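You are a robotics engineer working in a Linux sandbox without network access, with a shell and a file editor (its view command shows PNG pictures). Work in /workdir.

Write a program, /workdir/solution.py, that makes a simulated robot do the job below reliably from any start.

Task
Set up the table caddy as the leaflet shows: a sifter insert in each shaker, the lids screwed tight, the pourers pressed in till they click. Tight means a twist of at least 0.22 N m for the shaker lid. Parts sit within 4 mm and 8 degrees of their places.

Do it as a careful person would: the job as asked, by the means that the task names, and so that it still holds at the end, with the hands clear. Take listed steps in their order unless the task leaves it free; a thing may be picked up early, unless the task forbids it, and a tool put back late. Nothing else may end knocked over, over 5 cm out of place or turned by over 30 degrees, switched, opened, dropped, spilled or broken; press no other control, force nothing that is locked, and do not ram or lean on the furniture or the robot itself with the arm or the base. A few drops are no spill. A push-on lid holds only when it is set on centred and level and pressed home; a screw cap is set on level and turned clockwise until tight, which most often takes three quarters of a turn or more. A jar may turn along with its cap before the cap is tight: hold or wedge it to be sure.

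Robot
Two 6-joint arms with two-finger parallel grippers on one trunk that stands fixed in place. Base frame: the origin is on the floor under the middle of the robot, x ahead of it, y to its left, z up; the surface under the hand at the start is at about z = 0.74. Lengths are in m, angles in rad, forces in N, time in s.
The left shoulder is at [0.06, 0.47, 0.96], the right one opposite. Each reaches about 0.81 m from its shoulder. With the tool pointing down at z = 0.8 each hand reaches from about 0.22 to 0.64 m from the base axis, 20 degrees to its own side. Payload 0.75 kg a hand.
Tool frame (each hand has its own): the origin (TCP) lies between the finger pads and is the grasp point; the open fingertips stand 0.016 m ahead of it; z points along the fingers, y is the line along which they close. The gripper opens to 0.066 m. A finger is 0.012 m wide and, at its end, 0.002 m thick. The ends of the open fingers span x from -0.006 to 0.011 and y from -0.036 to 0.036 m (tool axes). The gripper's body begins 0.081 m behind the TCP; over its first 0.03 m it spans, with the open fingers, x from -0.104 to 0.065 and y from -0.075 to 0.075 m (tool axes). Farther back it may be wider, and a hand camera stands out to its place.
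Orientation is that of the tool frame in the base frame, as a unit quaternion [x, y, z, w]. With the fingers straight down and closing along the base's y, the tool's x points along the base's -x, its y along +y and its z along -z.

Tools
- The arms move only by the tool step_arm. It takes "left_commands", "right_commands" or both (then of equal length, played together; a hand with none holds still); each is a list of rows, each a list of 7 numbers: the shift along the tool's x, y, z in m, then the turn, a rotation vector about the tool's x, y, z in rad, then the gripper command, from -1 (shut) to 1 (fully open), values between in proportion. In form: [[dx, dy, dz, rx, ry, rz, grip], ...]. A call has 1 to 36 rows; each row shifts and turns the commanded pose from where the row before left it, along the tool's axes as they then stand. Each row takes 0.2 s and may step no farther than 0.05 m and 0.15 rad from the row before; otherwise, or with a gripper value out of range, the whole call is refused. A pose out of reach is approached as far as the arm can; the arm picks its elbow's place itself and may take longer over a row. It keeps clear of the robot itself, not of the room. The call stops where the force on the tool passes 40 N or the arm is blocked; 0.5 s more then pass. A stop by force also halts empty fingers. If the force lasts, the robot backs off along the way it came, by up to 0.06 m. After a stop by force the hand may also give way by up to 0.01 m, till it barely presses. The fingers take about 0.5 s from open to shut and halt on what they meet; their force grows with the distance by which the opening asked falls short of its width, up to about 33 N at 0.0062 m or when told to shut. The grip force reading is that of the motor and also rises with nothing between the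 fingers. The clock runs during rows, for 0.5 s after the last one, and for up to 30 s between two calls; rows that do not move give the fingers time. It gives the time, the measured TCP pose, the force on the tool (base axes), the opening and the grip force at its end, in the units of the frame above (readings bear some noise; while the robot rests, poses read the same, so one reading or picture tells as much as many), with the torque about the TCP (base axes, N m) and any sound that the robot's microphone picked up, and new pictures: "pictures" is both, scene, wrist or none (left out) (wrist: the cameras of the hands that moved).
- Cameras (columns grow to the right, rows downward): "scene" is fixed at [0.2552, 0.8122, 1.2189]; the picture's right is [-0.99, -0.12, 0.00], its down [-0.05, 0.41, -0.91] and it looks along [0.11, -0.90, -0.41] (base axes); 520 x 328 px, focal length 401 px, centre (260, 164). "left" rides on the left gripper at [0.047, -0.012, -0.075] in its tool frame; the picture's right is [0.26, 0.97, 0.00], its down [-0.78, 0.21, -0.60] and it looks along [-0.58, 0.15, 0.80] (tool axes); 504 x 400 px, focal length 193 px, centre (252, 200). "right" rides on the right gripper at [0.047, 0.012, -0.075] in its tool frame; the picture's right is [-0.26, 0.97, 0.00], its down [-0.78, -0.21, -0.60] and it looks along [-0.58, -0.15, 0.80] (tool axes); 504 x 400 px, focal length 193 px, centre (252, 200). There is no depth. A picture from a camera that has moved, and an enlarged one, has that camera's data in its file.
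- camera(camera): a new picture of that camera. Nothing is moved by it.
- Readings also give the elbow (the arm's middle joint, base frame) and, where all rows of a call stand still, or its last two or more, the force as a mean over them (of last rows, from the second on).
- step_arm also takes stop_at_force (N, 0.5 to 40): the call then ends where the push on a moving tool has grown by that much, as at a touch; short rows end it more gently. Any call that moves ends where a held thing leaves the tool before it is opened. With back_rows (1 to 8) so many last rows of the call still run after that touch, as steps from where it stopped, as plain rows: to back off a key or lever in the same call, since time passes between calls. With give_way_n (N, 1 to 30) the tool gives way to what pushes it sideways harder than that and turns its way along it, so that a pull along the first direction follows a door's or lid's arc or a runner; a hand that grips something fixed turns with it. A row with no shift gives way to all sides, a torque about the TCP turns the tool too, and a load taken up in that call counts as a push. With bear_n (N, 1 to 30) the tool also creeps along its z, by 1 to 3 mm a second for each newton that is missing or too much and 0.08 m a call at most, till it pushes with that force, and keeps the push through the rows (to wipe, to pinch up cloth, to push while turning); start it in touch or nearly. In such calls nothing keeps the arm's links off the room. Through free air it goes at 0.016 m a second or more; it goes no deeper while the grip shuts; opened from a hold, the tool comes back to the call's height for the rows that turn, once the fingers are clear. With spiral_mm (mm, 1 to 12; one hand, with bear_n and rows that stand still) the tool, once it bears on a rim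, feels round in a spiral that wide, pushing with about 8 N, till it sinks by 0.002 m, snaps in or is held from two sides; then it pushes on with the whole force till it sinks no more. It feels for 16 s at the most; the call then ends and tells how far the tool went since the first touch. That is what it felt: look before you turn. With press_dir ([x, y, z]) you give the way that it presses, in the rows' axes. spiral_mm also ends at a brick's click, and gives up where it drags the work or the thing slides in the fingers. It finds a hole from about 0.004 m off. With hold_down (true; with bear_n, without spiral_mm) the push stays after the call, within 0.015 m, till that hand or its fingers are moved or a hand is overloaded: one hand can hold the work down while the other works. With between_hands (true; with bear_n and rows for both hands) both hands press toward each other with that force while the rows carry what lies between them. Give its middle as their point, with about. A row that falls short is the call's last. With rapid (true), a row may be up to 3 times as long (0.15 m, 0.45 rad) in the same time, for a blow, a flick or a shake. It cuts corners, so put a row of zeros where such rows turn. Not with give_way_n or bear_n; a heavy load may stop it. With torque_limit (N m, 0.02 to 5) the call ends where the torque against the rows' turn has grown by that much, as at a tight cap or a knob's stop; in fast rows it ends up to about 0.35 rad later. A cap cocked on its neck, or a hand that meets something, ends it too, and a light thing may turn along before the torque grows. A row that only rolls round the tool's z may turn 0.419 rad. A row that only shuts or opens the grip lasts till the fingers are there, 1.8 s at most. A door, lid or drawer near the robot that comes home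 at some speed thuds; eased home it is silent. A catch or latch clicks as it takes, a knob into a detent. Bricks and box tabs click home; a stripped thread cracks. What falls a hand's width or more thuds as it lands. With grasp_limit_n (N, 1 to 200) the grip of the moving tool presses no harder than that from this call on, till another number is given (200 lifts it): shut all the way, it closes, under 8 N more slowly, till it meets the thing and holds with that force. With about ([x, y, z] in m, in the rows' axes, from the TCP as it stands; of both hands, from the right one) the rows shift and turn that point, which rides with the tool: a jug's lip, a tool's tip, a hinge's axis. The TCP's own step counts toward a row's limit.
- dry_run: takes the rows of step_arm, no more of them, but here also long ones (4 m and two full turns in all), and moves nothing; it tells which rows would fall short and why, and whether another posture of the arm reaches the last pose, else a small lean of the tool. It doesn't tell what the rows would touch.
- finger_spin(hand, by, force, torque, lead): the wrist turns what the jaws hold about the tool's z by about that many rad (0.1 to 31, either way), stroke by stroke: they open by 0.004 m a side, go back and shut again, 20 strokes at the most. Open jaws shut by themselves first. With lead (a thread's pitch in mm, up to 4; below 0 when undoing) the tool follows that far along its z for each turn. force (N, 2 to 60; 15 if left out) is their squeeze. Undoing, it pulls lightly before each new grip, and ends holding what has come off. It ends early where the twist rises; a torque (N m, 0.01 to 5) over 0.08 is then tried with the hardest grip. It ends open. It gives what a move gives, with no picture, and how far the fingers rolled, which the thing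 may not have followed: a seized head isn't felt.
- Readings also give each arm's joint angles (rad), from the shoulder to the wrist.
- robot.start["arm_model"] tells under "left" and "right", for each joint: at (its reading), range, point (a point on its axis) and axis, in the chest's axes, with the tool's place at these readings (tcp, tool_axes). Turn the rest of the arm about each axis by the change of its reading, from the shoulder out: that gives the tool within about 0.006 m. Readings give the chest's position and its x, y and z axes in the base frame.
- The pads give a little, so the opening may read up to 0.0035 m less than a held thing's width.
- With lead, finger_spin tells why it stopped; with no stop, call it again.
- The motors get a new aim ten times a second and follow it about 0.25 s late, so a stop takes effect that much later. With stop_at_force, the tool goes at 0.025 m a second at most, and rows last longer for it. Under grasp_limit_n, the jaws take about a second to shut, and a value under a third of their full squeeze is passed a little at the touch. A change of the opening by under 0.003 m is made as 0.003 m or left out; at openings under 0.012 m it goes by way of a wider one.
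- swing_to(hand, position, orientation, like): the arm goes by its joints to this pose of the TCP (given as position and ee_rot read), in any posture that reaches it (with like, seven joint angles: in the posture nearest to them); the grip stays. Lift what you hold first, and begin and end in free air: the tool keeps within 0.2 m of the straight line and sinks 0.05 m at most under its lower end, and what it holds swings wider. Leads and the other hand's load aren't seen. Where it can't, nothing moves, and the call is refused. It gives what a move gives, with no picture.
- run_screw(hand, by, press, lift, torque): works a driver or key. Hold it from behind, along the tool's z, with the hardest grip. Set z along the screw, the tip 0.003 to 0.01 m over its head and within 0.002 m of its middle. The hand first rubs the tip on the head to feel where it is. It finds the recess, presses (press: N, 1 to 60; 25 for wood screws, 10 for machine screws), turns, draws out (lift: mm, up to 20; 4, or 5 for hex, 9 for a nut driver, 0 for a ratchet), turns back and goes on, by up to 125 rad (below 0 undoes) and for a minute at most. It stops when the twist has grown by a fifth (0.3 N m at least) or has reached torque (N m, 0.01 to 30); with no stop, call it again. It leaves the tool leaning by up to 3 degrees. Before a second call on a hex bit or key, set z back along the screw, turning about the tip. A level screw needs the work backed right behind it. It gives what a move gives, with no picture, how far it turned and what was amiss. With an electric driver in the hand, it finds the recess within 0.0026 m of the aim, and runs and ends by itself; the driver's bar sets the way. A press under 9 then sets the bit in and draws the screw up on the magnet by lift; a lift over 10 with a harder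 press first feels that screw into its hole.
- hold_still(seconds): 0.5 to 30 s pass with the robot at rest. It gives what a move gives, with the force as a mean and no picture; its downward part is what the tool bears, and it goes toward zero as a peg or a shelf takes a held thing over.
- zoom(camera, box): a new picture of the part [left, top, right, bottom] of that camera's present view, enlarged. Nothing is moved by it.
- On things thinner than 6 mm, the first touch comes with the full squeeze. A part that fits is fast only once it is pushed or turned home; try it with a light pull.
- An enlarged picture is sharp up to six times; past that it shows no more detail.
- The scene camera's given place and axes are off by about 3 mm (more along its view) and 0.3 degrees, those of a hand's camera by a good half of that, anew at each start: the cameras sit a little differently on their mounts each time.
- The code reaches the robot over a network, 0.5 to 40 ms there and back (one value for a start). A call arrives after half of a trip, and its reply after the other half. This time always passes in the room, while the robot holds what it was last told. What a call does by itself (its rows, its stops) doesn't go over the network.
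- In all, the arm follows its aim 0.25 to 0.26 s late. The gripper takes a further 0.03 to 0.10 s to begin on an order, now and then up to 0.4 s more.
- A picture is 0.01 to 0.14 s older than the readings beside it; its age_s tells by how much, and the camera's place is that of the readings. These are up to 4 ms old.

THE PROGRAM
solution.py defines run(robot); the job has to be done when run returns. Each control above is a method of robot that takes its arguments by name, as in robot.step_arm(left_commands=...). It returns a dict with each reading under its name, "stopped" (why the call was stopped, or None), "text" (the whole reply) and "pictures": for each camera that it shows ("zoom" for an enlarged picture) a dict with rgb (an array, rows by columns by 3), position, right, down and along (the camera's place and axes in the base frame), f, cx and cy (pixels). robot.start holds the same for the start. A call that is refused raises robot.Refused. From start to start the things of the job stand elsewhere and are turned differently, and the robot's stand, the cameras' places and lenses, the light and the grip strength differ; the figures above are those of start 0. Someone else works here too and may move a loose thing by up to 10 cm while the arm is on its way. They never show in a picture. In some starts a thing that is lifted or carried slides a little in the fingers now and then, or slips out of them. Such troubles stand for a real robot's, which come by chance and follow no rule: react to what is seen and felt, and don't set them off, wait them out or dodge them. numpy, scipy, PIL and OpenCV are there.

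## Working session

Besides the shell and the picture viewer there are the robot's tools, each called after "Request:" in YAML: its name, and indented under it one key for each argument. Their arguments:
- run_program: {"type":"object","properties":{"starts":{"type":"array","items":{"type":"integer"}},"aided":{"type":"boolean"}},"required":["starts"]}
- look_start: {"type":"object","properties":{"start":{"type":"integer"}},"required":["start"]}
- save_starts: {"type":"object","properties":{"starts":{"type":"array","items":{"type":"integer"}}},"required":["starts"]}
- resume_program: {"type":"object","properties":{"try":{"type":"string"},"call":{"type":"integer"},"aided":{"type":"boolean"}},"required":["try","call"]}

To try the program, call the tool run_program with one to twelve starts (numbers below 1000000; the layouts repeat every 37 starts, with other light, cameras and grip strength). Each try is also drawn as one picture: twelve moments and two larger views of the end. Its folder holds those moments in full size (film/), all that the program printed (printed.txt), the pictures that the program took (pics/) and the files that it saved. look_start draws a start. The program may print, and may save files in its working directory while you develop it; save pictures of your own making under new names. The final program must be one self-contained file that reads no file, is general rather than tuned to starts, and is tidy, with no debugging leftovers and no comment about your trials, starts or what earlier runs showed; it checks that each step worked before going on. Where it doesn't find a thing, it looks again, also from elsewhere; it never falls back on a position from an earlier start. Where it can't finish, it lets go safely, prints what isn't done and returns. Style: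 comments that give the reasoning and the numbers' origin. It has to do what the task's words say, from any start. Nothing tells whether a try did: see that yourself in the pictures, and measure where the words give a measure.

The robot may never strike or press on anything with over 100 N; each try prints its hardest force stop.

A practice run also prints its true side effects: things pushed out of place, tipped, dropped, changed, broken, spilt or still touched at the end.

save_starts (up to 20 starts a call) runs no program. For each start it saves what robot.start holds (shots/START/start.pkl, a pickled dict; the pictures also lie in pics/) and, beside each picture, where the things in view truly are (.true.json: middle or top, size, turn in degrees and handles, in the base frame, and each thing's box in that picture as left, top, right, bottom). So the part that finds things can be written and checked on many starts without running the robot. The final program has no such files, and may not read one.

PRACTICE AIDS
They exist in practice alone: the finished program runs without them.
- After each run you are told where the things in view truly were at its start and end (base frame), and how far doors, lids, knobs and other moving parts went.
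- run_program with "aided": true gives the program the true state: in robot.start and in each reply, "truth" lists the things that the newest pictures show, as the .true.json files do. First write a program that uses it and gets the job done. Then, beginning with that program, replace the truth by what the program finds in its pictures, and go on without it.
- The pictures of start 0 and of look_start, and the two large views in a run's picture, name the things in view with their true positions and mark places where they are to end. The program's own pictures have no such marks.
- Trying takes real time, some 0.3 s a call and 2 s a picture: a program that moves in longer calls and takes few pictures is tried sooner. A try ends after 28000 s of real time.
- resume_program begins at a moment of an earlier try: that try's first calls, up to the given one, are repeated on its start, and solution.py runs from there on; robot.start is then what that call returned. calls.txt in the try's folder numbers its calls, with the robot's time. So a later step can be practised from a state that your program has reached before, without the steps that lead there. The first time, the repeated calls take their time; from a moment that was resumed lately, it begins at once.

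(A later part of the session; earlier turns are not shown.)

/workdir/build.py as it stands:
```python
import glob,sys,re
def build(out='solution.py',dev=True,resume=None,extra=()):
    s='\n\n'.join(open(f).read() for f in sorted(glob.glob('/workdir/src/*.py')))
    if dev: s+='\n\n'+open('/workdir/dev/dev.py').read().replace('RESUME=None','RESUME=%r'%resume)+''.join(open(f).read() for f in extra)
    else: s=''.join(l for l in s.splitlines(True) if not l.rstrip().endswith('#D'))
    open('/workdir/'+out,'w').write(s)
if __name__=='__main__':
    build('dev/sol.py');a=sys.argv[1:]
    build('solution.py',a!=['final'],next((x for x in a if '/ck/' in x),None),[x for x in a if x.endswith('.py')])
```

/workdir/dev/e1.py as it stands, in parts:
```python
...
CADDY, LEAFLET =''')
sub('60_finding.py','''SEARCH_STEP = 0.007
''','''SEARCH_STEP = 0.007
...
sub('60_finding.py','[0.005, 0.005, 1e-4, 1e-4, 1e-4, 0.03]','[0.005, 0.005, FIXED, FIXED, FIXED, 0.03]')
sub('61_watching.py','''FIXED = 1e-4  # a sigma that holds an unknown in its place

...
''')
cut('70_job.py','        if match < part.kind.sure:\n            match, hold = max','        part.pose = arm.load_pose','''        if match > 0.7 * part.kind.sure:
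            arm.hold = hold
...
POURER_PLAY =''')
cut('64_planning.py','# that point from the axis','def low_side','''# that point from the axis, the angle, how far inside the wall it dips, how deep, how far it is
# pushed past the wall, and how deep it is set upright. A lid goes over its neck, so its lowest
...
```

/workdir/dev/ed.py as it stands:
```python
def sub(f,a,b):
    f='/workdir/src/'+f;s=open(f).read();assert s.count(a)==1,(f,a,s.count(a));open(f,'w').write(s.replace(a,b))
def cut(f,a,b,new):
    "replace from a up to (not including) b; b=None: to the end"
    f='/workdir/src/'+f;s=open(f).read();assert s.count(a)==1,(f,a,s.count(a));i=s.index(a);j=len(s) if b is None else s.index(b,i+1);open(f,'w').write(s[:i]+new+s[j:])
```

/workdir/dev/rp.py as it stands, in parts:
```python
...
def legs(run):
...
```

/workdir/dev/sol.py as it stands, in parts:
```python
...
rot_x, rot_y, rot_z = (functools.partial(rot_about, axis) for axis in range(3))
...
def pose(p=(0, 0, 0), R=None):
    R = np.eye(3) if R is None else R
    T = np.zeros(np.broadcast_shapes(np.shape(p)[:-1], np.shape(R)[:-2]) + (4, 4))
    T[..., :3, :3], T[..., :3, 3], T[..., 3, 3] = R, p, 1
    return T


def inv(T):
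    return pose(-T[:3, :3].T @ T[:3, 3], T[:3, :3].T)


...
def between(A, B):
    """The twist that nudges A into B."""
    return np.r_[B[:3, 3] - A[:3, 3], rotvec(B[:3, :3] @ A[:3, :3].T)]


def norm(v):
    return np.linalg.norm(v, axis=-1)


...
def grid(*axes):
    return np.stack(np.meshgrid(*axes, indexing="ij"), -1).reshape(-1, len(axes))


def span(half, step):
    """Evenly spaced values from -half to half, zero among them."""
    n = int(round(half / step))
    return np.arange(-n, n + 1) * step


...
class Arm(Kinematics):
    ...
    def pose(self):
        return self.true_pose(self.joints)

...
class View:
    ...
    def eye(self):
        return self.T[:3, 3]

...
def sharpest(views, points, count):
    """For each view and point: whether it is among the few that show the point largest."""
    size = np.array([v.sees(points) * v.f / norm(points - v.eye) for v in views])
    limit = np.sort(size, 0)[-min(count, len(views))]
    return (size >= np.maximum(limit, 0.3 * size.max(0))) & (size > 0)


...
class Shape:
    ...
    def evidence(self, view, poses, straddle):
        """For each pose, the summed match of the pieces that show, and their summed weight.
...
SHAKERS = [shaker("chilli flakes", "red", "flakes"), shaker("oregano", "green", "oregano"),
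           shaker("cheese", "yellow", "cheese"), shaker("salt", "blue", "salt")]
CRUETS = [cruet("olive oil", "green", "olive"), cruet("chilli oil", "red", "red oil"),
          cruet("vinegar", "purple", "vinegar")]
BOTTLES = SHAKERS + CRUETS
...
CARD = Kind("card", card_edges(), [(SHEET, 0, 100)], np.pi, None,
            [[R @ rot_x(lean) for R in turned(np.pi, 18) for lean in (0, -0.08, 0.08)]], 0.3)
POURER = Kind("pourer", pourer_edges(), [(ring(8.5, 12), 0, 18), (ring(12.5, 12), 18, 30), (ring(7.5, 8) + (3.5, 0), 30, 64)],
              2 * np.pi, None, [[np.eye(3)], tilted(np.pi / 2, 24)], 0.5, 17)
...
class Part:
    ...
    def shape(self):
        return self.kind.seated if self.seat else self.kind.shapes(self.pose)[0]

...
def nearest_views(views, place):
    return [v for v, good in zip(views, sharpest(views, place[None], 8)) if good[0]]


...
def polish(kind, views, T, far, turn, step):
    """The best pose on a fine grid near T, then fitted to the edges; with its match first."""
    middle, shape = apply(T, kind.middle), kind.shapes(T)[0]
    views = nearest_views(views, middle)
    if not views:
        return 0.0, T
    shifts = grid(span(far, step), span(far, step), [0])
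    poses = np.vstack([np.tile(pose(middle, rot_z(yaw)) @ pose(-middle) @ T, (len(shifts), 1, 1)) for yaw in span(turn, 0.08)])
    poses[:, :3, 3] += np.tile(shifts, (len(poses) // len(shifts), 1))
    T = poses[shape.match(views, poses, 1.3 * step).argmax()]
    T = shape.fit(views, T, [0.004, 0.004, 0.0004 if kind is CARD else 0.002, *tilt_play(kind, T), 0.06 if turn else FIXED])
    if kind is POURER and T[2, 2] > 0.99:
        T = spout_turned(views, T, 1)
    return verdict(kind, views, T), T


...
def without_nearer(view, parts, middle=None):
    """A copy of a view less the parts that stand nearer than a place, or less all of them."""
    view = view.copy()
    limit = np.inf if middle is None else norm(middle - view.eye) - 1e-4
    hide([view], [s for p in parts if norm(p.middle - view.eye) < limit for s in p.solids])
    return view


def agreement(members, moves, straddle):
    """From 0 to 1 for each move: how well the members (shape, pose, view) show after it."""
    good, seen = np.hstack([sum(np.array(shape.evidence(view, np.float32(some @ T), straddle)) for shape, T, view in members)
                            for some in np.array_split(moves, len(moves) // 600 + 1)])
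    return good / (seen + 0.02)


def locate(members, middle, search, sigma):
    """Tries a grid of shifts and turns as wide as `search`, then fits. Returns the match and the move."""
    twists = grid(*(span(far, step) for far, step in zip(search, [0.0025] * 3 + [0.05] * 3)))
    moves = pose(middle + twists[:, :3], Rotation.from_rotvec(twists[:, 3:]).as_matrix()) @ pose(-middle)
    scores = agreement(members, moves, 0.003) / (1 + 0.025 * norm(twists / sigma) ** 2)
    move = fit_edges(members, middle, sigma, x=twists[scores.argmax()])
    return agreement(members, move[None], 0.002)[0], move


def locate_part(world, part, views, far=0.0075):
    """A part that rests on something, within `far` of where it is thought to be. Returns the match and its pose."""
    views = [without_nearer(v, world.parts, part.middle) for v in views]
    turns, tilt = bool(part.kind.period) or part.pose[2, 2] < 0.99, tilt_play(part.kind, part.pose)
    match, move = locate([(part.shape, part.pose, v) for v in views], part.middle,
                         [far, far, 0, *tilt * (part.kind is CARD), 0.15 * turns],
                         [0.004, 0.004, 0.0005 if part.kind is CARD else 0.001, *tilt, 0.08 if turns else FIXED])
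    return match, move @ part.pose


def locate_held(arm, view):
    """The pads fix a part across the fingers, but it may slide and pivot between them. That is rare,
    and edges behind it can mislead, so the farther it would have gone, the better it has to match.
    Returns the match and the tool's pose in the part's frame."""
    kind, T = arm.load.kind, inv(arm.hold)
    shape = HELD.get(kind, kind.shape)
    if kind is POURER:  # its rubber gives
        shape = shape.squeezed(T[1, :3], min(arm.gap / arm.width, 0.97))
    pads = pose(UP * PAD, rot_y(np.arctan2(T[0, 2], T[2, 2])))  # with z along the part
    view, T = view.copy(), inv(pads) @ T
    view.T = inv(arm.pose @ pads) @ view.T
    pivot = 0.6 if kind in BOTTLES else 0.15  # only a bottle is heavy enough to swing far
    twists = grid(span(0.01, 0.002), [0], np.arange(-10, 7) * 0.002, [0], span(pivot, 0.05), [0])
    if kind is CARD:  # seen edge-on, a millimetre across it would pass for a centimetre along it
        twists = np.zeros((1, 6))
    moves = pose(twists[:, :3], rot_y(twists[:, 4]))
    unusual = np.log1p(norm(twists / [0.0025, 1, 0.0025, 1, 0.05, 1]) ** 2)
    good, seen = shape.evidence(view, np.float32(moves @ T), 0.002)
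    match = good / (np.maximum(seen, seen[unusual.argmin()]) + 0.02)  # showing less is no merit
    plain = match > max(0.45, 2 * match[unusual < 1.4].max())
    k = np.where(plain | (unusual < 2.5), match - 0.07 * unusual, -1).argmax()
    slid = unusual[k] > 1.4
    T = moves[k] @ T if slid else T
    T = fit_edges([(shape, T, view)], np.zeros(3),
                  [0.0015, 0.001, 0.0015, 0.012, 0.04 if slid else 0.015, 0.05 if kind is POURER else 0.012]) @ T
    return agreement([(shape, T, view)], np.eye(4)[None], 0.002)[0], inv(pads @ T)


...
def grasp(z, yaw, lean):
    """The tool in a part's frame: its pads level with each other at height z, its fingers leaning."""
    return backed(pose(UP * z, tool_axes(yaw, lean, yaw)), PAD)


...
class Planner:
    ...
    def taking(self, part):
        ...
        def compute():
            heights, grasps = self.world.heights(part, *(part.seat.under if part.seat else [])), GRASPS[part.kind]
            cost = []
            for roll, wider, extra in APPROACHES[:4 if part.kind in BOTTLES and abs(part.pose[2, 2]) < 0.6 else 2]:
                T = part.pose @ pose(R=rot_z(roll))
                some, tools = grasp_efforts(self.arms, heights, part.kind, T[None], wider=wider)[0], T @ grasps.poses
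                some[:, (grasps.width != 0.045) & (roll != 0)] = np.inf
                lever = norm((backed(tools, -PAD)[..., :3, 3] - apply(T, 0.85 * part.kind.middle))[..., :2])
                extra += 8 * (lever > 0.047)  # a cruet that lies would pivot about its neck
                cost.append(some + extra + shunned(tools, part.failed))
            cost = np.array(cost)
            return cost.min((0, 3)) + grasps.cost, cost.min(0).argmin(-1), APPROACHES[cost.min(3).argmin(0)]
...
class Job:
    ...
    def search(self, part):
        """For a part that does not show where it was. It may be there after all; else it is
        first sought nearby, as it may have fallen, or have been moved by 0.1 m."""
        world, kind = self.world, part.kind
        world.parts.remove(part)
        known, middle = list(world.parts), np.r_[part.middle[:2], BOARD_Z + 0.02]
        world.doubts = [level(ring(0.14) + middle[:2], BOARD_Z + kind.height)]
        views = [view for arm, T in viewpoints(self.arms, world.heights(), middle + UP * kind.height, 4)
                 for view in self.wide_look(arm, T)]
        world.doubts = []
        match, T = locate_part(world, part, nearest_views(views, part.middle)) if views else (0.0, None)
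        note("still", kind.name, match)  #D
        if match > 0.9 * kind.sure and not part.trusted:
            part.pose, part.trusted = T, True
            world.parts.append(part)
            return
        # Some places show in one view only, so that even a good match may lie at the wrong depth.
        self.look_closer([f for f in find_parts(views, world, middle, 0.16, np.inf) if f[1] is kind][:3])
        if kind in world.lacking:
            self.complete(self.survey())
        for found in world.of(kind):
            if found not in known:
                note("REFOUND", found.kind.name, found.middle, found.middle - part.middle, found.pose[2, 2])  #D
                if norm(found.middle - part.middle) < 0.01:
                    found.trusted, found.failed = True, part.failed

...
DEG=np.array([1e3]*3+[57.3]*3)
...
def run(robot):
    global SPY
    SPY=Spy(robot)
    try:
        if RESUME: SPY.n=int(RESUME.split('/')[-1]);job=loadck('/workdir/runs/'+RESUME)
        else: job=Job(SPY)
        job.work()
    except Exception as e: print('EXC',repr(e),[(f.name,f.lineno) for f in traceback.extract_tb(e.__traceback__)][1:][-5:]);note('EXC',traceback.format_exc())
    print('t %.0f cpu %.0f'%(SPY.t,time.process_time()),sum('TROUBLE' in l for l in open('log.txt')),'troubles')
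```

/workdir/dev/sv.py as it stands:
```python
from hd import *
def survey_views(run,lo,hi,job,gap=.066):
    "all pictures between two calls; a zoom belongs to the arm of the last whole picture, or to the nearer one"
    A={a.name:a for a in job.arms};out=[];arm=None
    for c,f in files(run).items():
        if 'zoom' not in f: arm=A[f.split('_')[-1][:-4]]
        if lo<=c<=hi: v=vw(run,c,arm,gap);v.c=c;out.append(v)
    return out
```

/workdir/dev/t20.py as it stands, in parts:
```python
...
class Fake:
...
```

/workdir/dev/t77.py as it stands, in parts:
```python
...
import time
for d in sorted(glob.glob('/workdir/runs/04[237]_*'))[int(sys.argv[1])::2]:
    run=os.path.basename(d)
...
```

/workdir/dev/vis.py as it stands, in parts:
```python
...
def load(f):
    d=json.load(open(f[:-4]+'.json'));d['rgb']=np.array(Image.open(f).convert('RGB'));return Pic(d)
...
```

```bash
cd /workdir/dev && export OMP_NUM_THREADS=1 OPENBLAS_NUM_THREADS=1 && python3 - <<'E'
import pickle,numpy as np
R=pickle.load(open('t75.pkl','rb'))
for r in sorted(R,key=lambda r:r[7]/r[9])[:45]: print(*r)
import collections
print(collections.Counter((r[4],r[3] in('olive oil','chilli oil','vinegar')) for r in R))
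n=np.array([r[7] for r in R]);print(np.percentile(n,[1,5,10,25,50,75]))
E
grep -n -A14 "LEG vinegar" ../runs/047_start168/log.txt | grep -v "way\|ck cpu" | cut -c1-170 | head -60
```

```text
151 1095 4 chilli oil 0.0244 0.113 0.6 0.16 0.29 0.58 [-2.0, -16.0, 29.0] 0.3438
151 1110 5 chilli oil 0.0244 0.113 0.6 0.16 0.23 0.55 [8.0, -14.0, 43.0] 0.4514
168 2028 3 vinegar 0.0244 0.113 0.3 0.19 0.4 0.62 [4.0, -12.0, 20.0] 0.254
168 2056 5 vinegar 0.0244 0.113 0.3 0.19 0.38 0.61 [2.0, -10.0, 23.0] 0.2195
168 2040 4 vinegar 0.0244 0.113 0.3 0.21 0.38 0.64 [4.0, -14.0, 20.0] 0.2387
151 1313 5 chilli oil 0.0244 0.113 0.6 0.33 0.38 0.82 [0.0, -8.0, 26.0] 0.8244
169 349 0 cheese 0.038 0.071 -0.6 0.23 0.36 0.57 [-10.0, 0.0, 26.0] 0.3675
151 1059 1 chilli oil 0.0244 0.113 0.6 0.28 0.45 0.69 [-2.0, -16.0, 9.0] 0.5004
151 1083 3 chilli oil 0.0244 0.113 0.6 0.25 0.32 0.59 [-4.0, -16.0, 20.0] 0.3492
168 2016 2 vinegar 0.0244 0.113 0.3 0.26 0.45 0.59 [6.0, -16.0, 17.0] 0.2828
151 1299 4 chilli oil 0.0244 0.113 0.6 0.39 0.51 0.86 [2.0, -6.0, 20.0] 0.8357
151 1071 2 chilli oil 0.0244 0.113 0.6 0.25 0.33 0.54 [0.0, -20.0, 17.0] 0.298
168 1951 5 vinegar 0.0244 0.113 -0.3 0.32 0.36 0.69 [8.0, -10.0, -26.0] 0.4813
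157 990 0 chilli oil 0.045 0.073 1.95 0.19 0.32 0.4 [6.0, 6.0, -11.0] 0.1934
137 887 0 vinegar 0.045 0.073 0.45 0.2 0.22 0.39 [-8.0, -18.0, -6.0] 0.1524
169 474 0 cheese 0.045 0.044 0.45 0.45 0.77 0.82 [-2.0, -8.0, 3.0] 0.8265
151 1336 0 chilli oil 0.0244 0.113 0.75 0.39 0.46 0.7 [10.0, 4.0, -3.0] 0.3726
151 1275 2 chilli oil 0.0244 0.113 0.6 0.48 0.83 0.86 [0.0, -2.0, 11.0] 0.8817
151 1287 3 chilli oil 0.0244 0.113 0.6 0.5 0.54 0.83 [-2.0, -2.0, 14.0] 0.8479
151 1228 5 chilli oil 0.0244 0.113 0.6 0.46 0.61 0.75 [4.0, -4.0, 14.0] 0.6867
168 2004 1 vinegar 0.0244 0.113 0.3 0.31 0.52 0.5 [6.0, -16.0, 11.0] 0.3002
151 1508 0 vinegar 0.0244 0.113 1.5 0.38 0.57 0.56 [2.0, -2.0, -11.0] 0.5786
151 1214 4 chilli oil 0.0244 0.113 0.6 0.59 0.8 0.86 [4.0, -4.0, 11.0] 0.8384
168 1911 2 vinegar 0.0244 0.113 -0.3 0.44 0.48 0.64 [6.0, -20.0, -3.0] 0.5576
168 1923 3 vinegar 0.0244 0.113 -0.3 0.43 0.59 0.62 [0.0, -16.0, -23.0] 0.3379
145 1017 0 chilli oil 0.045 0.038 1.8 0.29 0.31 0.41 [0.0, 2.0, 60.0] 0.3003
155 392 0 salt 0.038 0.071 -0.75 0.35 0.37 0.49 [-4.0, 6.0, 32.0] 0.3099
135 1270 0 olive oil 0.045 0.038 2.25 0.43 0.49 0.6 [8.0, -12.0, 43.0] 0.3033
145 379 3 cheese 0.038 0.071 0.75 0.42 0.51 0.58 [2.0, -4.0, 34.0] 0.4144
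151 1047 0 chilli oil 0.0244 0.113 0.6 0.45 0.58 0.62 [-2.0, -8.0, 3.0] 0.3042
158 214 0 oregano 0.045 0.044 -0.6 0.37 0.42 0.5 [-4.0, -18.0, 9.0] 0.3391
136 1066 0 vinegar 0.045 0.073 -0.6 0.43 0.51 0.58 [0.0, -8.0, -9.0] 0.3329
138 1781 0 olive oil 0.045 0.073 -1.05 0.41 0.46 0.55 [-10.0, -12.0, 20.0] 0.5026
151 1423 0 olive oil 0.045 0.038 1.05 0.54 0.7 0.71 [8.0, 2.0, -6.0] 0.5505
139 1122 1 vinegar 0.045 0.073 -0.6 0.45 0.52 0.59 [0.0, -8.0, -6.0] 0.618
139 1110 0 vinegar 0.045 0.073 -0.6 0.46 0.53 0.6 [-10.0, 2.0, 26.0] 0.5606
151 1202 3 chilli oil 0.0244 0.113 0.6 0.66 0.84 0.86 [4.0, -2.0, 11.0] 0.8014
168 1654 0 vinegar 0.045 0.073 2.25 0.37 0.43 0.48 [6.0, -6.0, 0.0] 0.4405
168 1935 4 vinegar 0.0244 0.113 -0.3 0.48 0.48 0.61 [-2.0, -16.0, -20.0] 0.3155
151 1484 0 vinegar 0.045 0.018 2.4 0.5 0.5 0.61 [-8.0, -18.0, -3.0] 0.5522
169 1195 0 olive oil 0.045 0.073 0.6 0.64 0.78 0.78 [0.0, -4.0, -9.0] 0.7879
152 978 0 chilli oil 0.045 0.073 -0.6 0.55 0.65 0.67 [0.0, 4.0, 20.0] 0.5488
163 988 0 olive oil 0.045 0.073 -0.6 0.63 0.64 0.76 [0.0, 0.0, 17.0] 0.5844
153 214 0 oregano 0.045 0.044 -0.6 0.49 0.49 0.59 [-4.0, -16.0, 17.0] 0.3892
155 344 0 salt 0.045 0.016 2.4 0.31 0.34 0.37 [-2.0, -16.0, 0.0] 0.2856
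Counter({(0.045, False): 147, (0.045, True): 113, (0.0244, True): 84, (0.038, False): 44, (0.0566, False): 5, (0.0566, True): 3})
[0.19 0.37 0.45 0.6  0.68 0.75]
640:1637 1969 LEG vinegar right 12.38 0.045 0.073 2.25 [0.657 -0.567 0.765] None [0.562 -0.249 0.776]
642-1641 1978 confirm vinegar 0.6276 [-0.5 2.2 1.0 0.0 0.0 -0.1]
643-1644 1980 confirm vinegar 0.5245 [0.5 2.3 -0.1 -0.0 -0.0 -1.4]
644-1646 1982 at [0.6 0.0 -0.3 0.2 0.2 -0.0]
645-1648 1985 grip 0.0511 0.045 [2.8 -0.5 1.8 -0.5 -0.2 0.9]
647-1654 1993 held 0.4405 [8.2 -0.3 5.0 -0.1 -1.8 -0.5] 0.0476
648-1656 1995 down [1.1 0.1 4.3 -0.1 -0.3 0.7]
649-1662 2000 confirm vinegar 0.4978 [1.8 -2.5 -0.3 0.0 0.0 -1.5]
651:1662 2000 LEG vinegar right 6.485 0.045 0.073 0.9 [0.594 -0.305 0.776] None [0.599 -0.188 0.754]
653-1667 2008 confirm vinegar 0.6414 [-0.5 -3.7 0.4 0.0 0.0 1.7]
654-1670 2010 confirm vinegar 0.7092 [-0.2 -0.9 1.1 0.0 0.0 -0.1]
655-1672 2012 at [-1.0 0.7 -1.6 -0.2 -0.3 -0.1]
656-1674 2014 grip 0.0511 0.045 [1.2 -1.1 1.0 0.1 0.3 -0.7]
658-1680 2023 held 0.1977 [-0.0 1.0 1.5 -0.5 -0.2 0.2] 0.0476
659-1682 2025 down [-1.7 1.1 1.1 0.3 0.2 0.3]
660-1688 2030 confirm vinegar 0.7955 [0.4 7.6 1.8 -0.0 0.0 -10.2]
662:1688 2030 LEG vinegar right 1.053 0.045 0.073 0.3 [0.597 -0.179 0.817] vinegar [0.471 -0.020 0.762]
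664-1693 2036 confirm vinegar 0.6966 [0.9 -3.3 -0.9 0.0 -0.0 -0.8]
665-1696 2039 confirm vinegar 0.7267 [0.0 -0.1 0.0 0.0 -0.0 -0.2]
666-1698 2041 at [-0.3 -0.4 -0.3 0.2 0.1 -0.0]
667-1700 2043 grip 0.0445 0.045 [1.6 0.2 0.7 0.2 -0.3 -0.2]
669-1707 2051 held 0.7246 [1.4 -1.7 -0.8 1.0 0.9 -0.0] 0.0445
670-1709 2052 caddy 0.4405 [1.2 -1.1 0.0 0.1 -0.8 0.6]
671-1711 2054  dip [0.8 2.4 3.2 0.6 -0.2 0.3] -2.92
672-1713 2057  up [-0.1 -0.0 1.8]
673-1714 2058  in [3.6 4.1 1.9] [-12.8, -15.9, 9.3]
674-1715 2060  wiggle [4.1 4.6 2.0]
675-1719 2063 held 0.7382 [0.2 -0.5 -0.2 0.4 0.1 0.1] 0.0445
676-1721 2064 caddy 0.4617 [0.5 -0.1 -0.2 0.1 -0.8 -0.2]
--
705:1779 2128 LEG vinegar right 1.823 0.0244 0.113 0.45 [0.371 -0.170 0.815] vinegar [0.473 -0.021 0.762]
707-1783 2132 confirm vinegar 0.6872 [-1.8 0.1 0.4 -0.0 0.0 -0.7]
708-1786 2135 confirm vinegar 0.6764 [0.3 -0.2 0.6 -0.0 0.0 -0.8]
709-1788 2137 at [0.5 0.3 -1.1 0.1 0.0 0.0]
710-1790 2139 grip 0.0234 0.0244 [0.7 -0.6 0.4 0.2 0.0 -0.2]
712-1797 2148 held 0.6478 [0.2 1.4 -0.3 -1.1 0.3 -0.3] 0.0234
713-1799 2150 caddy 0.622 [-1.0 0.8 0.9 -0.1 -0.4 -0.3]
714-1801 2152  dip [0.4 -0.1 1.3 -0.1 -0.2 -0.3] -2.849
715-1803 2155  up [-1.1 0.6 1.2]
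716-1804 2156  in [0.8 4.6 1.6] [-10.9, -10.0, 10.6]
717-1805 2158  wiggle [1.3 5.3 1.5]
718-1809 2161 held 0.6613 [3.1 0.9 -1.6 -0.4 1.7 -0.2] 0.0234
719-1811 2162 caddy 0.6487 [0.1 0.0 0.7 -0.1 -0.5 -0.0]
--
748:1869 2224 LEG vinegar right 2.412 0.0244 0.113 -0.3 [0.374 -0.168 0.815] vinegar [0.472 -0.021 0.762]
750-1873 2230 confirm vinegar 0.5813 [-0.9 -2.5 -0.5 -0.0 -0.0 -0.5]
751-1876 2232 confirm vinegar 0.6166 [0.0 -0.1 0.2 -0.0 0.0 -0.6]
752-1878 2235 at [0.3 0.5 -0.2 -0.1 0.2 0.1]
753-1880 2237 grip 0.0234 0.0244 [0.1 0.6 0.1 0.2 0.0 -0.1]
755-1887 2249 held 0.4866 [1.8 -0.9 -1.6 0.5 0.3 -0.4] 0.0234
756-1889 2250 caddy 0.5123 [0.3 0.4 0.5 0.0 -0.5 -0.0]
757-1891 2253  dip [1.5 1.2 1.8 0.3 -0.4 0.1] 3.978
758-1893 2256  up [1.6 0.9 2.9]
759-1894 2256  in [5.5 2.0 4.0] [-10.8, -13.0, 8.8]
760-1895 2259  wiggle [6.7 2.0 4.3]
761-1899 2262 held 0.49 [-2.6 -0.7 -0.4 -0.2 -0.8 -0.2] 0.023
762-1901 2263 caddy 0.5295 [-0.3 -0.1 0.7 -0.1 -0.5 0.1]
--
791:1959 2325 LEG vinegar right 2.752 0.0244 0.113 -0.45 [0.364 -0.169 0.815] vinegar [0.472 -0.020 0.762]
793-1965 2348 confirm vinegar 0.2748 [-4.0 -1.5 0.5 0.0 -0.0 -6.1]
```

```bash
cd /workdir/dev && export OMP_NUM_THREADS=1 OPENBLAS_NUM_THREADS=1 && cat > t79.py <<'E'
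from sv import *
import collections
S=collections.defaultdict(list)
for d in sorted(glob.glob('/workdir/runs/04[0237]_*')):
    run=os.path.basename(d)
    for leg in legs(run):
        k=leg['kind'];name='shaker' if k in SHAKERS else 'cruet' if k in CRUETS else k.name
        lying=k in BOTTLES and leg['p'][2]<.785
        n=sum(e[1]=='held' for e in leg['ev'])
        tr=[e[2].split('TROUBLE')[1].strip()[:40] for e in leg['ev'] if e[1]=='TROUBLE']
        S[name,leg['w'],'lying' if lying else '',leg['seat']!='None'].append((run[-3:],leg['c'],n,tr))
for k in sorted(S):
    v=S[k];print(k,len(v),'retries',sum(x[2]>1 for x in v),'troubles',sum(bool(x[3]) for x in v))
    print('    ',[(x[0],x[1],x[3][0].replace('the ','')) for x in v if x[3]])
E
python3 t79.py
```

```text
('card', 0.002, '', False) 3 retries 0 troubles 0
     []
('card', 0.002, '', True) 55 retries 4 troubles 10
     [('125', 953, 'card does not go in'), ('125', 1085, 'fingers missed card'), ('125', 1106, 'fingers missed card'), ('125', 1127, 'fingers missed card'), ('125', 1150, 'fingers missed card'), ('125', 1171, 'card needs another grasp'), ('125', 1178, 'card needs another grasp'), ('125', 1195, 'fingers missed card'), ('128', 942, 'card does not go in'), ('168', 1040, 'card does not go in')]
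('cruet', 0.0244, '', True) 71 retries 12 troubles 15
     [('125', 1414, 'vinegar does not go in'), ('125', 1478, 'vinegar does not go in'), ('125', 1540, 'vinegar does not go in'), ('125', 1603, 'caddy has moved'), ('146', 900, 'stopped in row 4 (right hand): held '), ('151', 1031, 'chilli oil does not go in'), ('151', 1150, 'chilli oil does not go in'), ('151', 1236, 'chilli oil does not go in'), ('151', 1321, 'stopped in row 4 (left hand): held t'), ('155', 1191, 'stopped in row 5 (right hand): held '), ('155', 1347, 'stopped in row 1 (right hand): held '), ('168', 1779, 'vinegar does not go in'), ('168', 1869, 'vinegar does not go in'), ('168', 1959, 'fingers missed vinegar'), ('168', 1973, 'vinegar does not go in')]
('cruet', 0.0244, 'lying', False) 1 retries 0 troubles 0
     []
('cruet', 0.0244, 'lying', True) 4 retries 0 troubles 4
     [('131', 993, 'vinegar needs another grasp'), ('131', 1174, 'vinegar has moved'), ('131', 1198, 'fingers missed vinegar'), ('131', 1212, 'vinegar has moved')]
('cruet', 0.045, '', False) 7 retries 0 troubles 0
     []
('cruet', 0.045, '', True) 72 retries 9 troubles 8
     [('123', 1218, 'caddy has moved'), ('126', 1058, 'vinegar does not go in'), ('127', 919, 'olive oil does not go in'), ('128', 1101, 'stopped in row 5 (right hand): held '), ('137', 869, 'stopped in row 5 (right hand): held '), ('144', 1042, 'olive oil does not go in'), ('144', 1106, 'olive oil does not go in'), ('168', 1688, 'vinegar does not go in')]
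('cruet', 0.045, 'lying', False) 43 retries 0 troubles 9
     [('139', 1068, 'vinegar needs another grasp'), ('146', 957, 'fingers missed olive oil'), ('146', 972, 'fingers missed olive oil'), ('146', 1044, 'fingers missed vinegar'), ('146', 1059, 'fingers missed vinegar'), ('146', 1073, 'fingers missed vinegar'), ('146', 1087, 'fingers missed vinegar'), ('148', 936, 'stopped in row 5 (right hand): held '), ('155', 1270, 'chilli oil has moved')]
('cruet', 0.045, 'lying', True) 10 retries 2 troubles 2
     [('138', 1746, 'olive oil needs another grasp'), ('138', 1751, 'fingers missed olive oil')]
('cruet', 0.0566, '', False) 1 retries 0 troubles 0
     []
('cruet', 0.0566, 'lying', False) 2 retries 0 troubles 0
     []
('insert', 0.036, '', False) 33 retries 0 troubles 3
     [('138', 1059, 'insert has moved'), ('165', 541, 'insert has moved'), ('166', 531, 'insert has moved')]
('insert', 0.036, '', True) 198 retries 21 troubles 20
     [('123', 432, 'insert needs another grasp'), ('126', 469, 'insert does not go in'), ('126', 530, 'insert does not go in'), ('126', 591, 'insert does not go in'), ('128', 378, 'fingers missed insert'), ('135', 766, 'insert does not go in'), ('136', 428, 'insert sits badly'), ('136', 469, 'insert does not go in'), ('138', 935, 'insert does not go in'), ('140', 384, 'insert does not go in'), ('146', 386, 'insert does not go in'), ('147', 352, 'insert does not go in'), ('151', 479, 'insert does not go in'), ('155', 506, 'insert sits badly'), ('162', 445, 'insert does not go in'), ('162', 535, 'stopped in row 11 (right hand): held'), ('165', 392, 'fingers missed insert'), ('169', 523, 'fingers missed insert'), ('169', 606, 'stopped in row 1 (left hand): force '), ('169', 652, 'insert has moved')]
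('lid', 0.046, '', False) 17 retries 0 troubles 0
     []
('lid', 0.046, '', True) 185 retries 11 troubles 8
     [('123', 609, 'lid does not go in'), ('135', 1068, 'lid needs another grasp'), ('144', 647, 'lid does not go in'), ('147', 578, 'lid has moved'), ('149', 639, 'lid needs another grasp'), ('156', 581, 'fingers missed lid'), ('158', 669, 'lid sits badly'), ('170', 787, 'lid has moved')]
('pourer', 0.0242, '', False) 10 retries 0 troubles 7
     [('151', 1718, 'pourer needs another grasp'), ('151', 1729, 'pourer needs another grasp'), ('151', 1733, 'stopped in row 4 (right hand): held '), ('151', 1779, 'pourer needs another grasp'), ('151', 1782, 'pourer needs another grasp'), ('151', 1785, 'pourer needs another grasp'), ('151', 1795, 'pourer needs another grasp')]
('pourer', 0.0242, '', True) 214 retries 22 troubles 86
     [('124', 1138, 'stopped in row 1 (left hand): held t'), ('130', 929, 'pourer does not go in'), ('130', 990, 'pourer does not go in'), ('130', 1078, 'fingers missed pourer'), ('130', 1093, 'fingers missed pourer'), ('130', 1107, 'fingers missed pourer'), ('130', 1121, 'fingers missed pourer'), ('130', 1137, 'fingers missed pourer'), ('130', 1151, 'fingers missed pourer'), ('130', 1166, 'fingers missed pourer'), ('130', 1180, 'fingers missed pourer'), ('130', 1194, 'fingers missed pourer'), ('130', 1208, 'fingers missed pourer'), ('130', 1222, 'fingers missed pourer'), ('130', 1237, 'fingers missed pourer'), ('130', 1253, 'fingers missed pourer'), ('130', 1267, 'fingers missed pourer'), ('133', 1086, 'pourer needs another grasp'), ('133', 1089, 'pourer needs another grasp'), ('133', 1092, 'pourer needs another grasp'), ('133', 1095, 'pourer needs another grasp'), ('133', 1098, 'pourer needs another grasp'), ('133', 1101, 'pourer needs another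 grasp'), ('133', 1104, 'pourer needs another grasp'), ('133', 1107, 'pourer needs another grasp'), ('133', 1110, 'pourer needs another grasp'), ('133', 1113, 'pourer needs another grasp'), ('133', 1116, 'pourer needs another grasp'), ('133', 1119, 'pourer needs another grasp'), ('133', 1122, 'pourer needs another grasp'), ('133', 1125, 'pourer needs another grasp'), ('133', 1128, 'pourer needs another grasp'), ('133', 1131, 'pourer needs another grasp'), ('133', 1134, 'pourer needs another grasp'), ('135', 1506, 'pourer does not go in'), ('135', 1568, 'stopped in row 1 (left hand): held t'), ('135', 1581, 'pourer has moved'), ('138', 1920, 'fingers missed pourer'), ('138', 1935, 'fingers missed pourer'), ('140', 1071, 'fingers missed pourer'), ('142', 1099, 'pourer does not go in'), ('143', 980, 'out of reach'), ('143', 1018, 'out of reach'), ('143', 1119, 'fingers missed pourer'), ('143', 1133, 'fingers missed pourer'), ('143', 1147, 'fingers missed pourer'), ('143', 1161, 'fingers missed pourer'), ('143', 1176, 'fingers missed pourer'), ('143', 1192, 'fingers missed pourer'), ('143', 1207, 'fingers missed pourer'), ('143', 1221, 'fingers missed pourer'), ('143', 1235, 'pourer does not go in'), ('144', 1302, 'pourer needs another grasp'), ('144', 1313, 'stopped in row 5 (right hand): held '), ('145', 1118, 'pourer does not go in'), ('145', 1211, 'fingers missed pourer'), ('145', 1226, 'fingers missed pourer'), ('145', 1240, 'fingers missed pourer'), ('145', 1254, 'fingers missed pourer'), ('145', 1269, 'fingers missed pourer'), ('145', 1283, 'fingers missed pourer'), ('145', 1297, 'fingers missed pourer'), ('145', 1312, 'fingers missed pourer'), ('145', 1327, 'fingers missed pourer'), ('145', 1341, 'fingers missed pourer'), ('145', 1356, 'fingers missed pourer'), ('145',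 1370, 'fingers missed pourer'), ('145', 1384, 'fingers missed pourer'), ('145', 1399, 'fingers missed pourer'), ('145', 1413, 'fingers missed pourer'), ('146', 1217, 'pourer does not go in'), ('148', 1076, 'pourer needs another grasp'), ('149', 942, 'pourer needs another grasp'), ('149', 945, 'pourer needs another grasp'), ('151', 1822, 'pourer needs another grasp'), ('151', 1862, 'pourer has moved'), ('151', 1895, 'pourer has moved'), ('152', 1070, 'pourer needs another grasp'), ('153', 1094, 'pourer needs another grasp'), ('156', 1264, 'pourer needs another grasp'), ('157', 1054, 'pourer needs another grasp'), ('157', 1057, 'pourer needs another grasp'), ('157', 1061, 'pourer needs another grasp'), ('157', 1065, 'pourer needs another grasp'), ('157', 1069, 'pourer needs another grasp'), ('157', 1073, 'pourer needs another grasp')]
('shaker', 0.038, '', False) 3 retries 0 troubles 3
     [('139', 511, 'fingers missed oregano'), ('139', 526, 'fingers missed oregano'), ('139', 540, 'fingers missed oregano')]
('shaker', 0.038, '', True) 62 retries 3 troubles 18
     [('126', 281, 'salt does not go in'), ('139', 197, 'fingers missed oregano'), ('139', 212, 'fingers missed oregano'), ('139', 284, 'fingers missed oregano'), ('139', 357, 'fingers missed oregano'), ('139', 371, 'fingers missed oregano'), ('139', 385, 'fingers missed oregano'), ('139', 399, 'fingers missed oregano'), ('139', 413, 'fingers missed oregano'), ('139', 427, 'fingers missed oregano'), ('139', 441, 'fingers missed oregano'), ('139', 455, 'fingers missed oregano'), ('139', 469, 'fingers missed oregano'), ('139', 483, 'fingers missed oregano'), ('139', 497, 'fingers missed oregano'), ('158', 230, 'fingers missed cheese'), ('158', 244, 'cheese has moved'), ('161', 264, 'fingers missed salt')]
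('shaker', 0.038, 'lying', False) 1 retries 0 troubles 0
     []
('shaker', 0.038, 'lying', True) 8 retries 1 troubles 5
     [('138', 320, 'fingers missed oregano'), ('138', 335, 'oregano has moved'), ('145', 289, 'stopped in row 5 (left hand): held t'), ('145', 326, 'cheese does not go in'), ('169', 330, 'cheese is not in its place')]
('shaker', 0.045, '', False) 35 retries 0 troubles 1
     [('170', 354, 'stopped in row 6 (left hand): held t')]
('shaker', 0.045, '', True) 145 retries 2 troubles 10
     [('124', 196, 'oregano has moved'), ('135', 208, 'stopped in row 1 (left hand): held t'), ('138', 560, 'oregano has moved'), ('141', 164, 'chilli flakes has moved'), ('145', 387, 'cheese has moved'), ('151', 212, 'oregano has moved'), ('151', 244, 'oregano has moved'), ('152', 196, 'oregano has moved'), ('152', 272, 'cheese has moved'), ('155', 164, 'chilli flakes sits badly')]
('shaker', 0.045, 'lying', False) 15 retries 0 troubles 1
     [('137', 270, 'cheese has moved')]
('shaker', 0.045, 'lying', True) 4 retries 0 troubles 3
     [('142', 286, 'cheese needs another grasp'), ('145', 285, 'cheese needs another grasp'), ('169', 325, 'cheese needs another grasp')]
('shaker', 0.0566, '', True) 2 retries 0 troubles 0
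     []
('shaker', 0.0566, 'lying', False) 3 retries 0 troubles 0
     []
('toothpicks', 0.03, '', False) 19 retries 1 troubles 8
     [('131', 835, 'toothpicks needs another grasp'), ('131', 841, 'toothpicks needs another grasp'), ('131', 849, 'toothpicks needs another grasp'), ('131', 857, 'toothpicks needs another grasp'), ('138', 1422, 'toothpicks needs another grasp'), ('138', 1490, 'toothpicks needs another grasp'), ('139', 903, 'toothpicks needs another grasp'), ('139', 909, 'toothpicks has slid in fingers')]
('toothpicks', 0.03, '', True) 52 retries 3 troubles 7
     [('131', 831, 'toothpicks needs another grasp'), ('131', 838, 'toothpicks needs another grasp'), ('131', 845, 'toothpicks needs another grasp'), ('131', 853, 'toothpicks needs another grasp'), ('131', 861, 'toothpicks needs another grasp'), ('138', 1450, 'stopped in row 7 (right hand): held '), ('138', 1525, 'toothpicks does not go in')]
```

```bash
cd /workdir/dev && export OMP_NUM_THREADS=1 OPENBLAS_NUM_THREADS=1 && python3 - <<'E'
from ed import *
sub('64_planning.py',"extra += 8 * (lever > 0.047)  # a cruet that lies would pivot about its neck","extra += 8 * (lever > 0.036)  # a bottle that lies would pivot about its neck")
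cut('61_watching.py',"    pivot = 0.6 if kind in BOTTLES","    slid = unusual[k] > 1.4",'''    # Only a bottle is heavy enough to swing far; held by its round neck, it may also spin.
    pivot, spin = (0.9, np.pi / 4 * (arm.width < 0.04)) if kind in BOTTLES else (0.15, 0)
    twists = grid(span(0.01, 0.002), [0], np.arange(-10, 7) * 0.002, [0], span(pivot, 0.05), span(spin, 0.16))
    if kind is CARD:  # seen edge-on, a millimetre across it would pass for a centimetre along it
        twists = np.zeros((1, 6))
    moves = pose(twists[:, :3], rot_y(twists[:, 4]) @ rot_z(twists[:, 5]))
    unusual = np.log1p(norm(twists / [0.0025, 1, 0.0025, 1, 0.05, 0.08]) ** 2)
    good, seen = evidence([(shape, T, view)], moves, 0.002)
    match = good / (np.maximum(seen, seen[unusual.argmin()]) + 0.02)  # showing less is no merit
    usual = match[unusual < 1.4].max()
    plain = match > (max(0.52, 1.6 * usual) if kind in BOTTLES else max(0.45, 2 * usual))
    k = np.where(plain | (unusual < 2.5), match - 0.05 * unusual, -1).argmax()
''')
sub('61_watching.py','''[0.0015, 0.001, 0.0015, 0.012, 0.04 if slid else 0.015, 0.05 if kind is POURER else 0.012]) @ T''','''[0.0015, 0.001, 0.0015, 0.012, 0.04 if slid else 0.015, 0.05 if kind is POURER or spin * slid else 0.012]) @ T''')
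cut('61_watching.py','def agreement(','def locate(','''def evidence(members, moves, straddle):
    """Shape.evidence for each move, summed over the members (shape, pose, view)."""
    return np.hstack([sum(np.array(shape.evidence(view, np.float32(some @ T), straddle)) for shape, T, view in members)
                      for some in np.array_split(moves, len(moves) // 600 + 1)])


def agreement(members, moves, straddle):
    """From 0 to 1 for each move: how well the members show after it."""
    good, seen = evidence(members, moves, straddle)
    return good / (seen + 0.02)


''')
sub('61_watching.py','''    views = [without_nearer(v, world.parts, part.middle) for v in views]
    turns, tilt''','''    if not views:
        return 0.0, part.pose
    views = [without_nearer(v, world.parts, part.middle) for v in views]
    turns, tilt''')
sub('70_job.py',"nearest_views(views, part.middle)) if views else (0.0, None)","nearest_views(views, part.middle))")
sub('60_finding.py',"    return [v for v, good in zip(views, sharpest(views, place[None], 8)) if good[0]]","    return views and [v for v, good in zip(views, sharpest(views, place[None], 8)) if good[0]]")
E
cp sol.py sol_old.py; cd ..; python3 build.py; cd dev; sed -n '/^def span/,/^$/p' ../src/10_geometry.py; cat > t80.py <<'E'
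from sv import *
import sol_old,time
R=[]
for d in sorted(glob.glob('/workdir/runs/04[237]_*'))[int(sys.argv[1])::2]:
    run=os.path.basename(d);job=ck(run,200)
    for leg in legs(run):
        K=leg['kind'];hold=None
        for i,(c,_,l) in enumerate([e for e in leg['ev'] if e[1]=='held']):
            if K not in BOTTLES: continue
            arm=[a for a in job.arms if a.name==leg['arm']][0];gap=float(l.split()[-1]);v=vw(run,c,arm,gap)
            if gap<.001: continue
            if hold is None:
                hs=[grasp(leg['z'],y,leg['lean']) for y in (np.arange(4)*np.pi/8 if leg['w']<.04 else [np.pi/4*(leg['w']>.05)])]
                hold=max(hs,key=lambda H:agreement([(K.shape,v.tool@inv(H),v)],pose(grid(span(.004,.002),span(.004,.002),span(.004,.002))),.002).max())
            f=Fake(v,K,hold,gap,leg['w']);t=time.time();m,H=locate_held(f,v)
            ch=between(inv(H)@hold@np.eye(4),np.eye(4));ch=between(hold,H)*DEG
            R.append((run[-3:],c,i,K.name,leg['w'],leg['z'],leg['lean'],round(m,2),l.split()[3],ch.round().astype(int).tolist(),round(time.time()-t,1),hold,H))
            if m>.7*K.sure: hold=H
pickle.dump(R,open('t80_%s.pkl'%sys.argv[1],'wb'))
E
(python3 t80.py 0 & python3 t80.py 1; wait); python3 - <<'E'
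import pickle,numpy as np
R=sorted(pickle.load(open('t80_0.pkl','rb'))+pickle.load(open('t80_1.pkl','rb')),key=lambda r:r[:2])
for r in R:
    if np.linalg.norm(r[9][:3])>7 or np.linalg.norm(r[9][3:])>7 or r[7]<.3: print(*r[:11])
E
```

```text
def span(half, step):
    """Evenly spaced values from -half to half, zero among them."""
    n = int(round(half / step))
    return np.arange(-n, n + 1) * step

137 887 0 vinegar 0.045 0.073 0.45 0.15 0.1524 [-1, 0, -1, 0, -1, 0] 0.0
139 181 0 chilli flakes 0.045 0.044 0.45 0.24 0.7433 [0, 0, 2, 0, 1, 0] 0.0
145 353 1 cheese 0.038 0.071 0.75 0.85 0.6968 [-3, 2, 0, 0, -7, -8] 0.4
145 1017 0 chilli oil 0.045 0.038 1.8 0.2 0.3003 [0, 1, -1, 0, -1, 0] 0.0
147 972 0 olive oil 0.045 0.073 2.4 0.14 0.2851 [0, 0, -1, 0, 0, 0] 0.0
147 1033 0 chilli oil 0.045 0.073 2.1 0.11 0.2848 [1, 0, -1, 0, 0, 0] 0.0
151 1071 2 chilli oil 0.0244 0.113 0.6 0.53 0.298 [3, 2, 0, 1, -2, -12] 0.5
151 1110 5 chilli oil 0.0244 0.113 0.6 0.31 0.4514 [3, 1, -3, 0, 0, -10] 0.5
151 1275 2 chilli oil 0.0244 0.113 0.6 0.87 0.8817 [-2, -3, -2, 6, -6, 1] 0.5
151 1336 0 chilli oil 0.0244 0.113 0.75 0.48 0.3726 [1, 1, -8, 0, 0, 0] 0.5
151 1423 0 olive oil 0.045 0.038 1.05 0.65 0.5505 [-10, 1, 0, 0, 0, 0] 0.0
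163 923 1 chilli oil 0.0244 0.113 0.6 0.79 0.7755 [0, -2, -1, 6, -3, 4] 0.5
168 1654 0 vinegar 0.045 0.073 2.25 0.22 0.4405 [1, 0, 1, 0, 1, 0] 0.0
168 1861 5 vinegar 0.0244 0.113 0.45 0.71 0.5363 [0, 0, 1, 0, 1, -7] 0.5
168 1992 0 vinegar 0.0244 0.113 0.3 0.6 0.3274 [4, 2, -1, 1, 0, -7] 0.5
169 349 0 cheese 0.038 0.071 -0.6 0.55 0.3675 [0, 7, -3, 23, -8, 7] 0.6
169 474 0 cheese 0.045 0.044 0.45 0.83 0.8265 [0, 1, 8, -1, -3, 0] 0.0
169 1195 0 olive oil 0.045 0.073 0.6 0.76 0.7879 [0, 0, 6, -1, 7, 0] 0.0
```

```bash
cd /workdir/dev && python3 - <<'E'
import pickle,numpy as np
R=sorted(pickle.load(open('t80_0.pkl','rb'))+pickle.load(open('t80_1.pkl','rb')),key=lambda r:r[:2])
for r in R:
    if (r[0]=='168' and r[1]>1780) or (r[0]=='151' and 1040<r[1]<1320): print(*r[:10],round(np.degrees(np.arccos(-r[12][2,2]))))
a=np.array([(r[7],float(r[8])) for r in R if r[2]==0]);print(a.mean(0))
E
```

```text
151 1047 0 chilli oil 0.0244 0.113 0.6 0.58 0.3042 [2, 1, 6, 2, -3, 1] 38
151 1059 1 chilli oil 0.0244 0.113 0.6 0.49 0.5004 [1, 0, -1, 0, 0, 0] 38
151 1071 2 chilli oil 0.0244 0.113 0.6 0.53 0.298 [3, 2, 0, 1, -2, -12] 40
151 1083 3 chilli oil 0.0244 0.113 0.6 0.41 0.3492 [1, 0, -1, 0, 0, 0] 41
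151 1095 4 chilli oil 0.0244 0.113 0.6 0.38 0.3438 [0, 0, 0, 0, -1, 0] 42
151 1110 5 chilli oil 0.0244 0.113 0.6 0.31 0.4514 [3, 1, -3, 0, 0, -10] 41
151 1166 0 chilli oil 0.0244 0.113 0.6 0.82 0.8089 [-1, 0, 0, 0, 0, 1] 34
151 1178 1 chilli oil 0.0244 0.113 0.6 0.83 0.8295 [0, 0, 0, 2, -2, 0] 37
151 1190 2 chilli oil 0.0244 0.113 0.6 0.84 0.837 [0, 0, 0, 1, -1, -1] 38
151 1202 3 chilli oil 0.0244 0.113 0.6 0.82 0.8014 [0, 0, -1, 2, -2, 0] 41
151 1214 4 chilli oil 0.0244 0.113 0.6 0.85 0.8384 [0, -1, 0, 2, -1, 0] 43
151 1228 5 chilli oil 0.0244 0.113 0.6 0.7 0.6867 [0, 0, 0, 2, -1, 0] 45
151 1251 0 chilli oil 0.0244 0.113 0.6 0.81 0.8198 [0, 1, 2, 1, -1, -1] 35
151 1263 1 chilli oil 0.0244 0.113 0.6 0.82 0.7108 [1, 1, 0, 2, -1, 0] 37
151 1275 2 chilli oil 0.0244 0.113 0.6 0.87 0.8817 [-2, -3, -2, 6, -6, 1] 46
151 1287 3 chilli oil 0.0244 0.113 0.6 0.85 0.8479 [0, 0, 0, 2, -2, 0] 49
151 1299 4 chilli oil 0.0244 0.113 0.6 0.81 0.8357 [1, 0, -1, 2, -2, 0] 52
151 1313 5 chilli oil 0.0244 0.113 0.6 0.48 0.8244 [2, 2, 0, 0, 0, 0] 52
168 1797 0 vinegar 0.0244 0.113 0.45 0.65 0.6478 [0, 0, 1, -1, 0, -1] 26
168 1809 1 vinegar 0.0244 0.113 0.45 0.66 0.6613 [0, 0, 0, 0, -2, 0] 28
168 1821 2 vinegar 0.0244 0.113 0.45 0.65 0.6392 [0, 0, -1, 0, -1, 0] 29
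168 1833 3 vinegar 0.0244 0.113 0.45 0.69 0.6989 [0, 0, 0, 0, -1, -1] 30
168 1845 4 vinegar 0.0244 0.113 0.45 0.68 0.6734 [0, 0, -1, 0, 1, -1] 29
168 1861 5 vinegar 0.0244 0.113 0.45 0.71 0.5363 [0, 0, 1, 0, 1, -7] 28
168 1887 0 vinegar 0.0244 0.113 -0.3 0.46 0.4866 [1, 0, -2, 0, 0, 0] 17
168 1899 1 vinegar 0.0244 0.113 -0.3 0.46 0.49 [-1, 0, 1, 0, 1, -1] 18
168 1911 2 vinegar 0.0244 0.113 -0.3 0.57 0.5576 [-3, -1, 2, -1, 2, 0] 20
168 1923 3 vinegar 0.0244 0.113 -0.3 0.42 0.3379 [-1, 0, 2, 0, 0, -7] 20
168 1935 4 vinegar 0.0244 0.113 -0.3 0.45 0.3155 [-1, 0, 2, 1, 0, -3] 20
168 1951 5 vinegar 0.0244 0.113 -0.3 0.38 0.4813 [-1, -1, 0, -1, 1, 0] 21
168 1992 0 vinegar 0.0244 0.113 0.3 0.6 0.3274 [4, 2, -1, 1, 0, -7] 17
168 2004 1 vinegar 0.0244 0.113 0.3 0.67 0.3002 [0, 0, -3, 1, -5, 2] 23
168 2016 2 vinegar 0.0244 0.113 0.3 0.66 0.2828 [0, 0, -1, 1, -4, 0] 27
168 2028 3 vinegar 0.0244 0.113 0.3 0.63 0.254 [1, 0, 0, 1, -1, -1] 28
168 2040 4 vinegar 0.0244 0.113 0.3 0.64 0.2387 [0, 0, 0, 0, -1, 0] 30
168 2056 5 vinegar 0.0244 0.113 0.3 0.65 0.2195 [1, 1, 0, -1, 0, 0] 30
[0.66443149 0.66373586]
```

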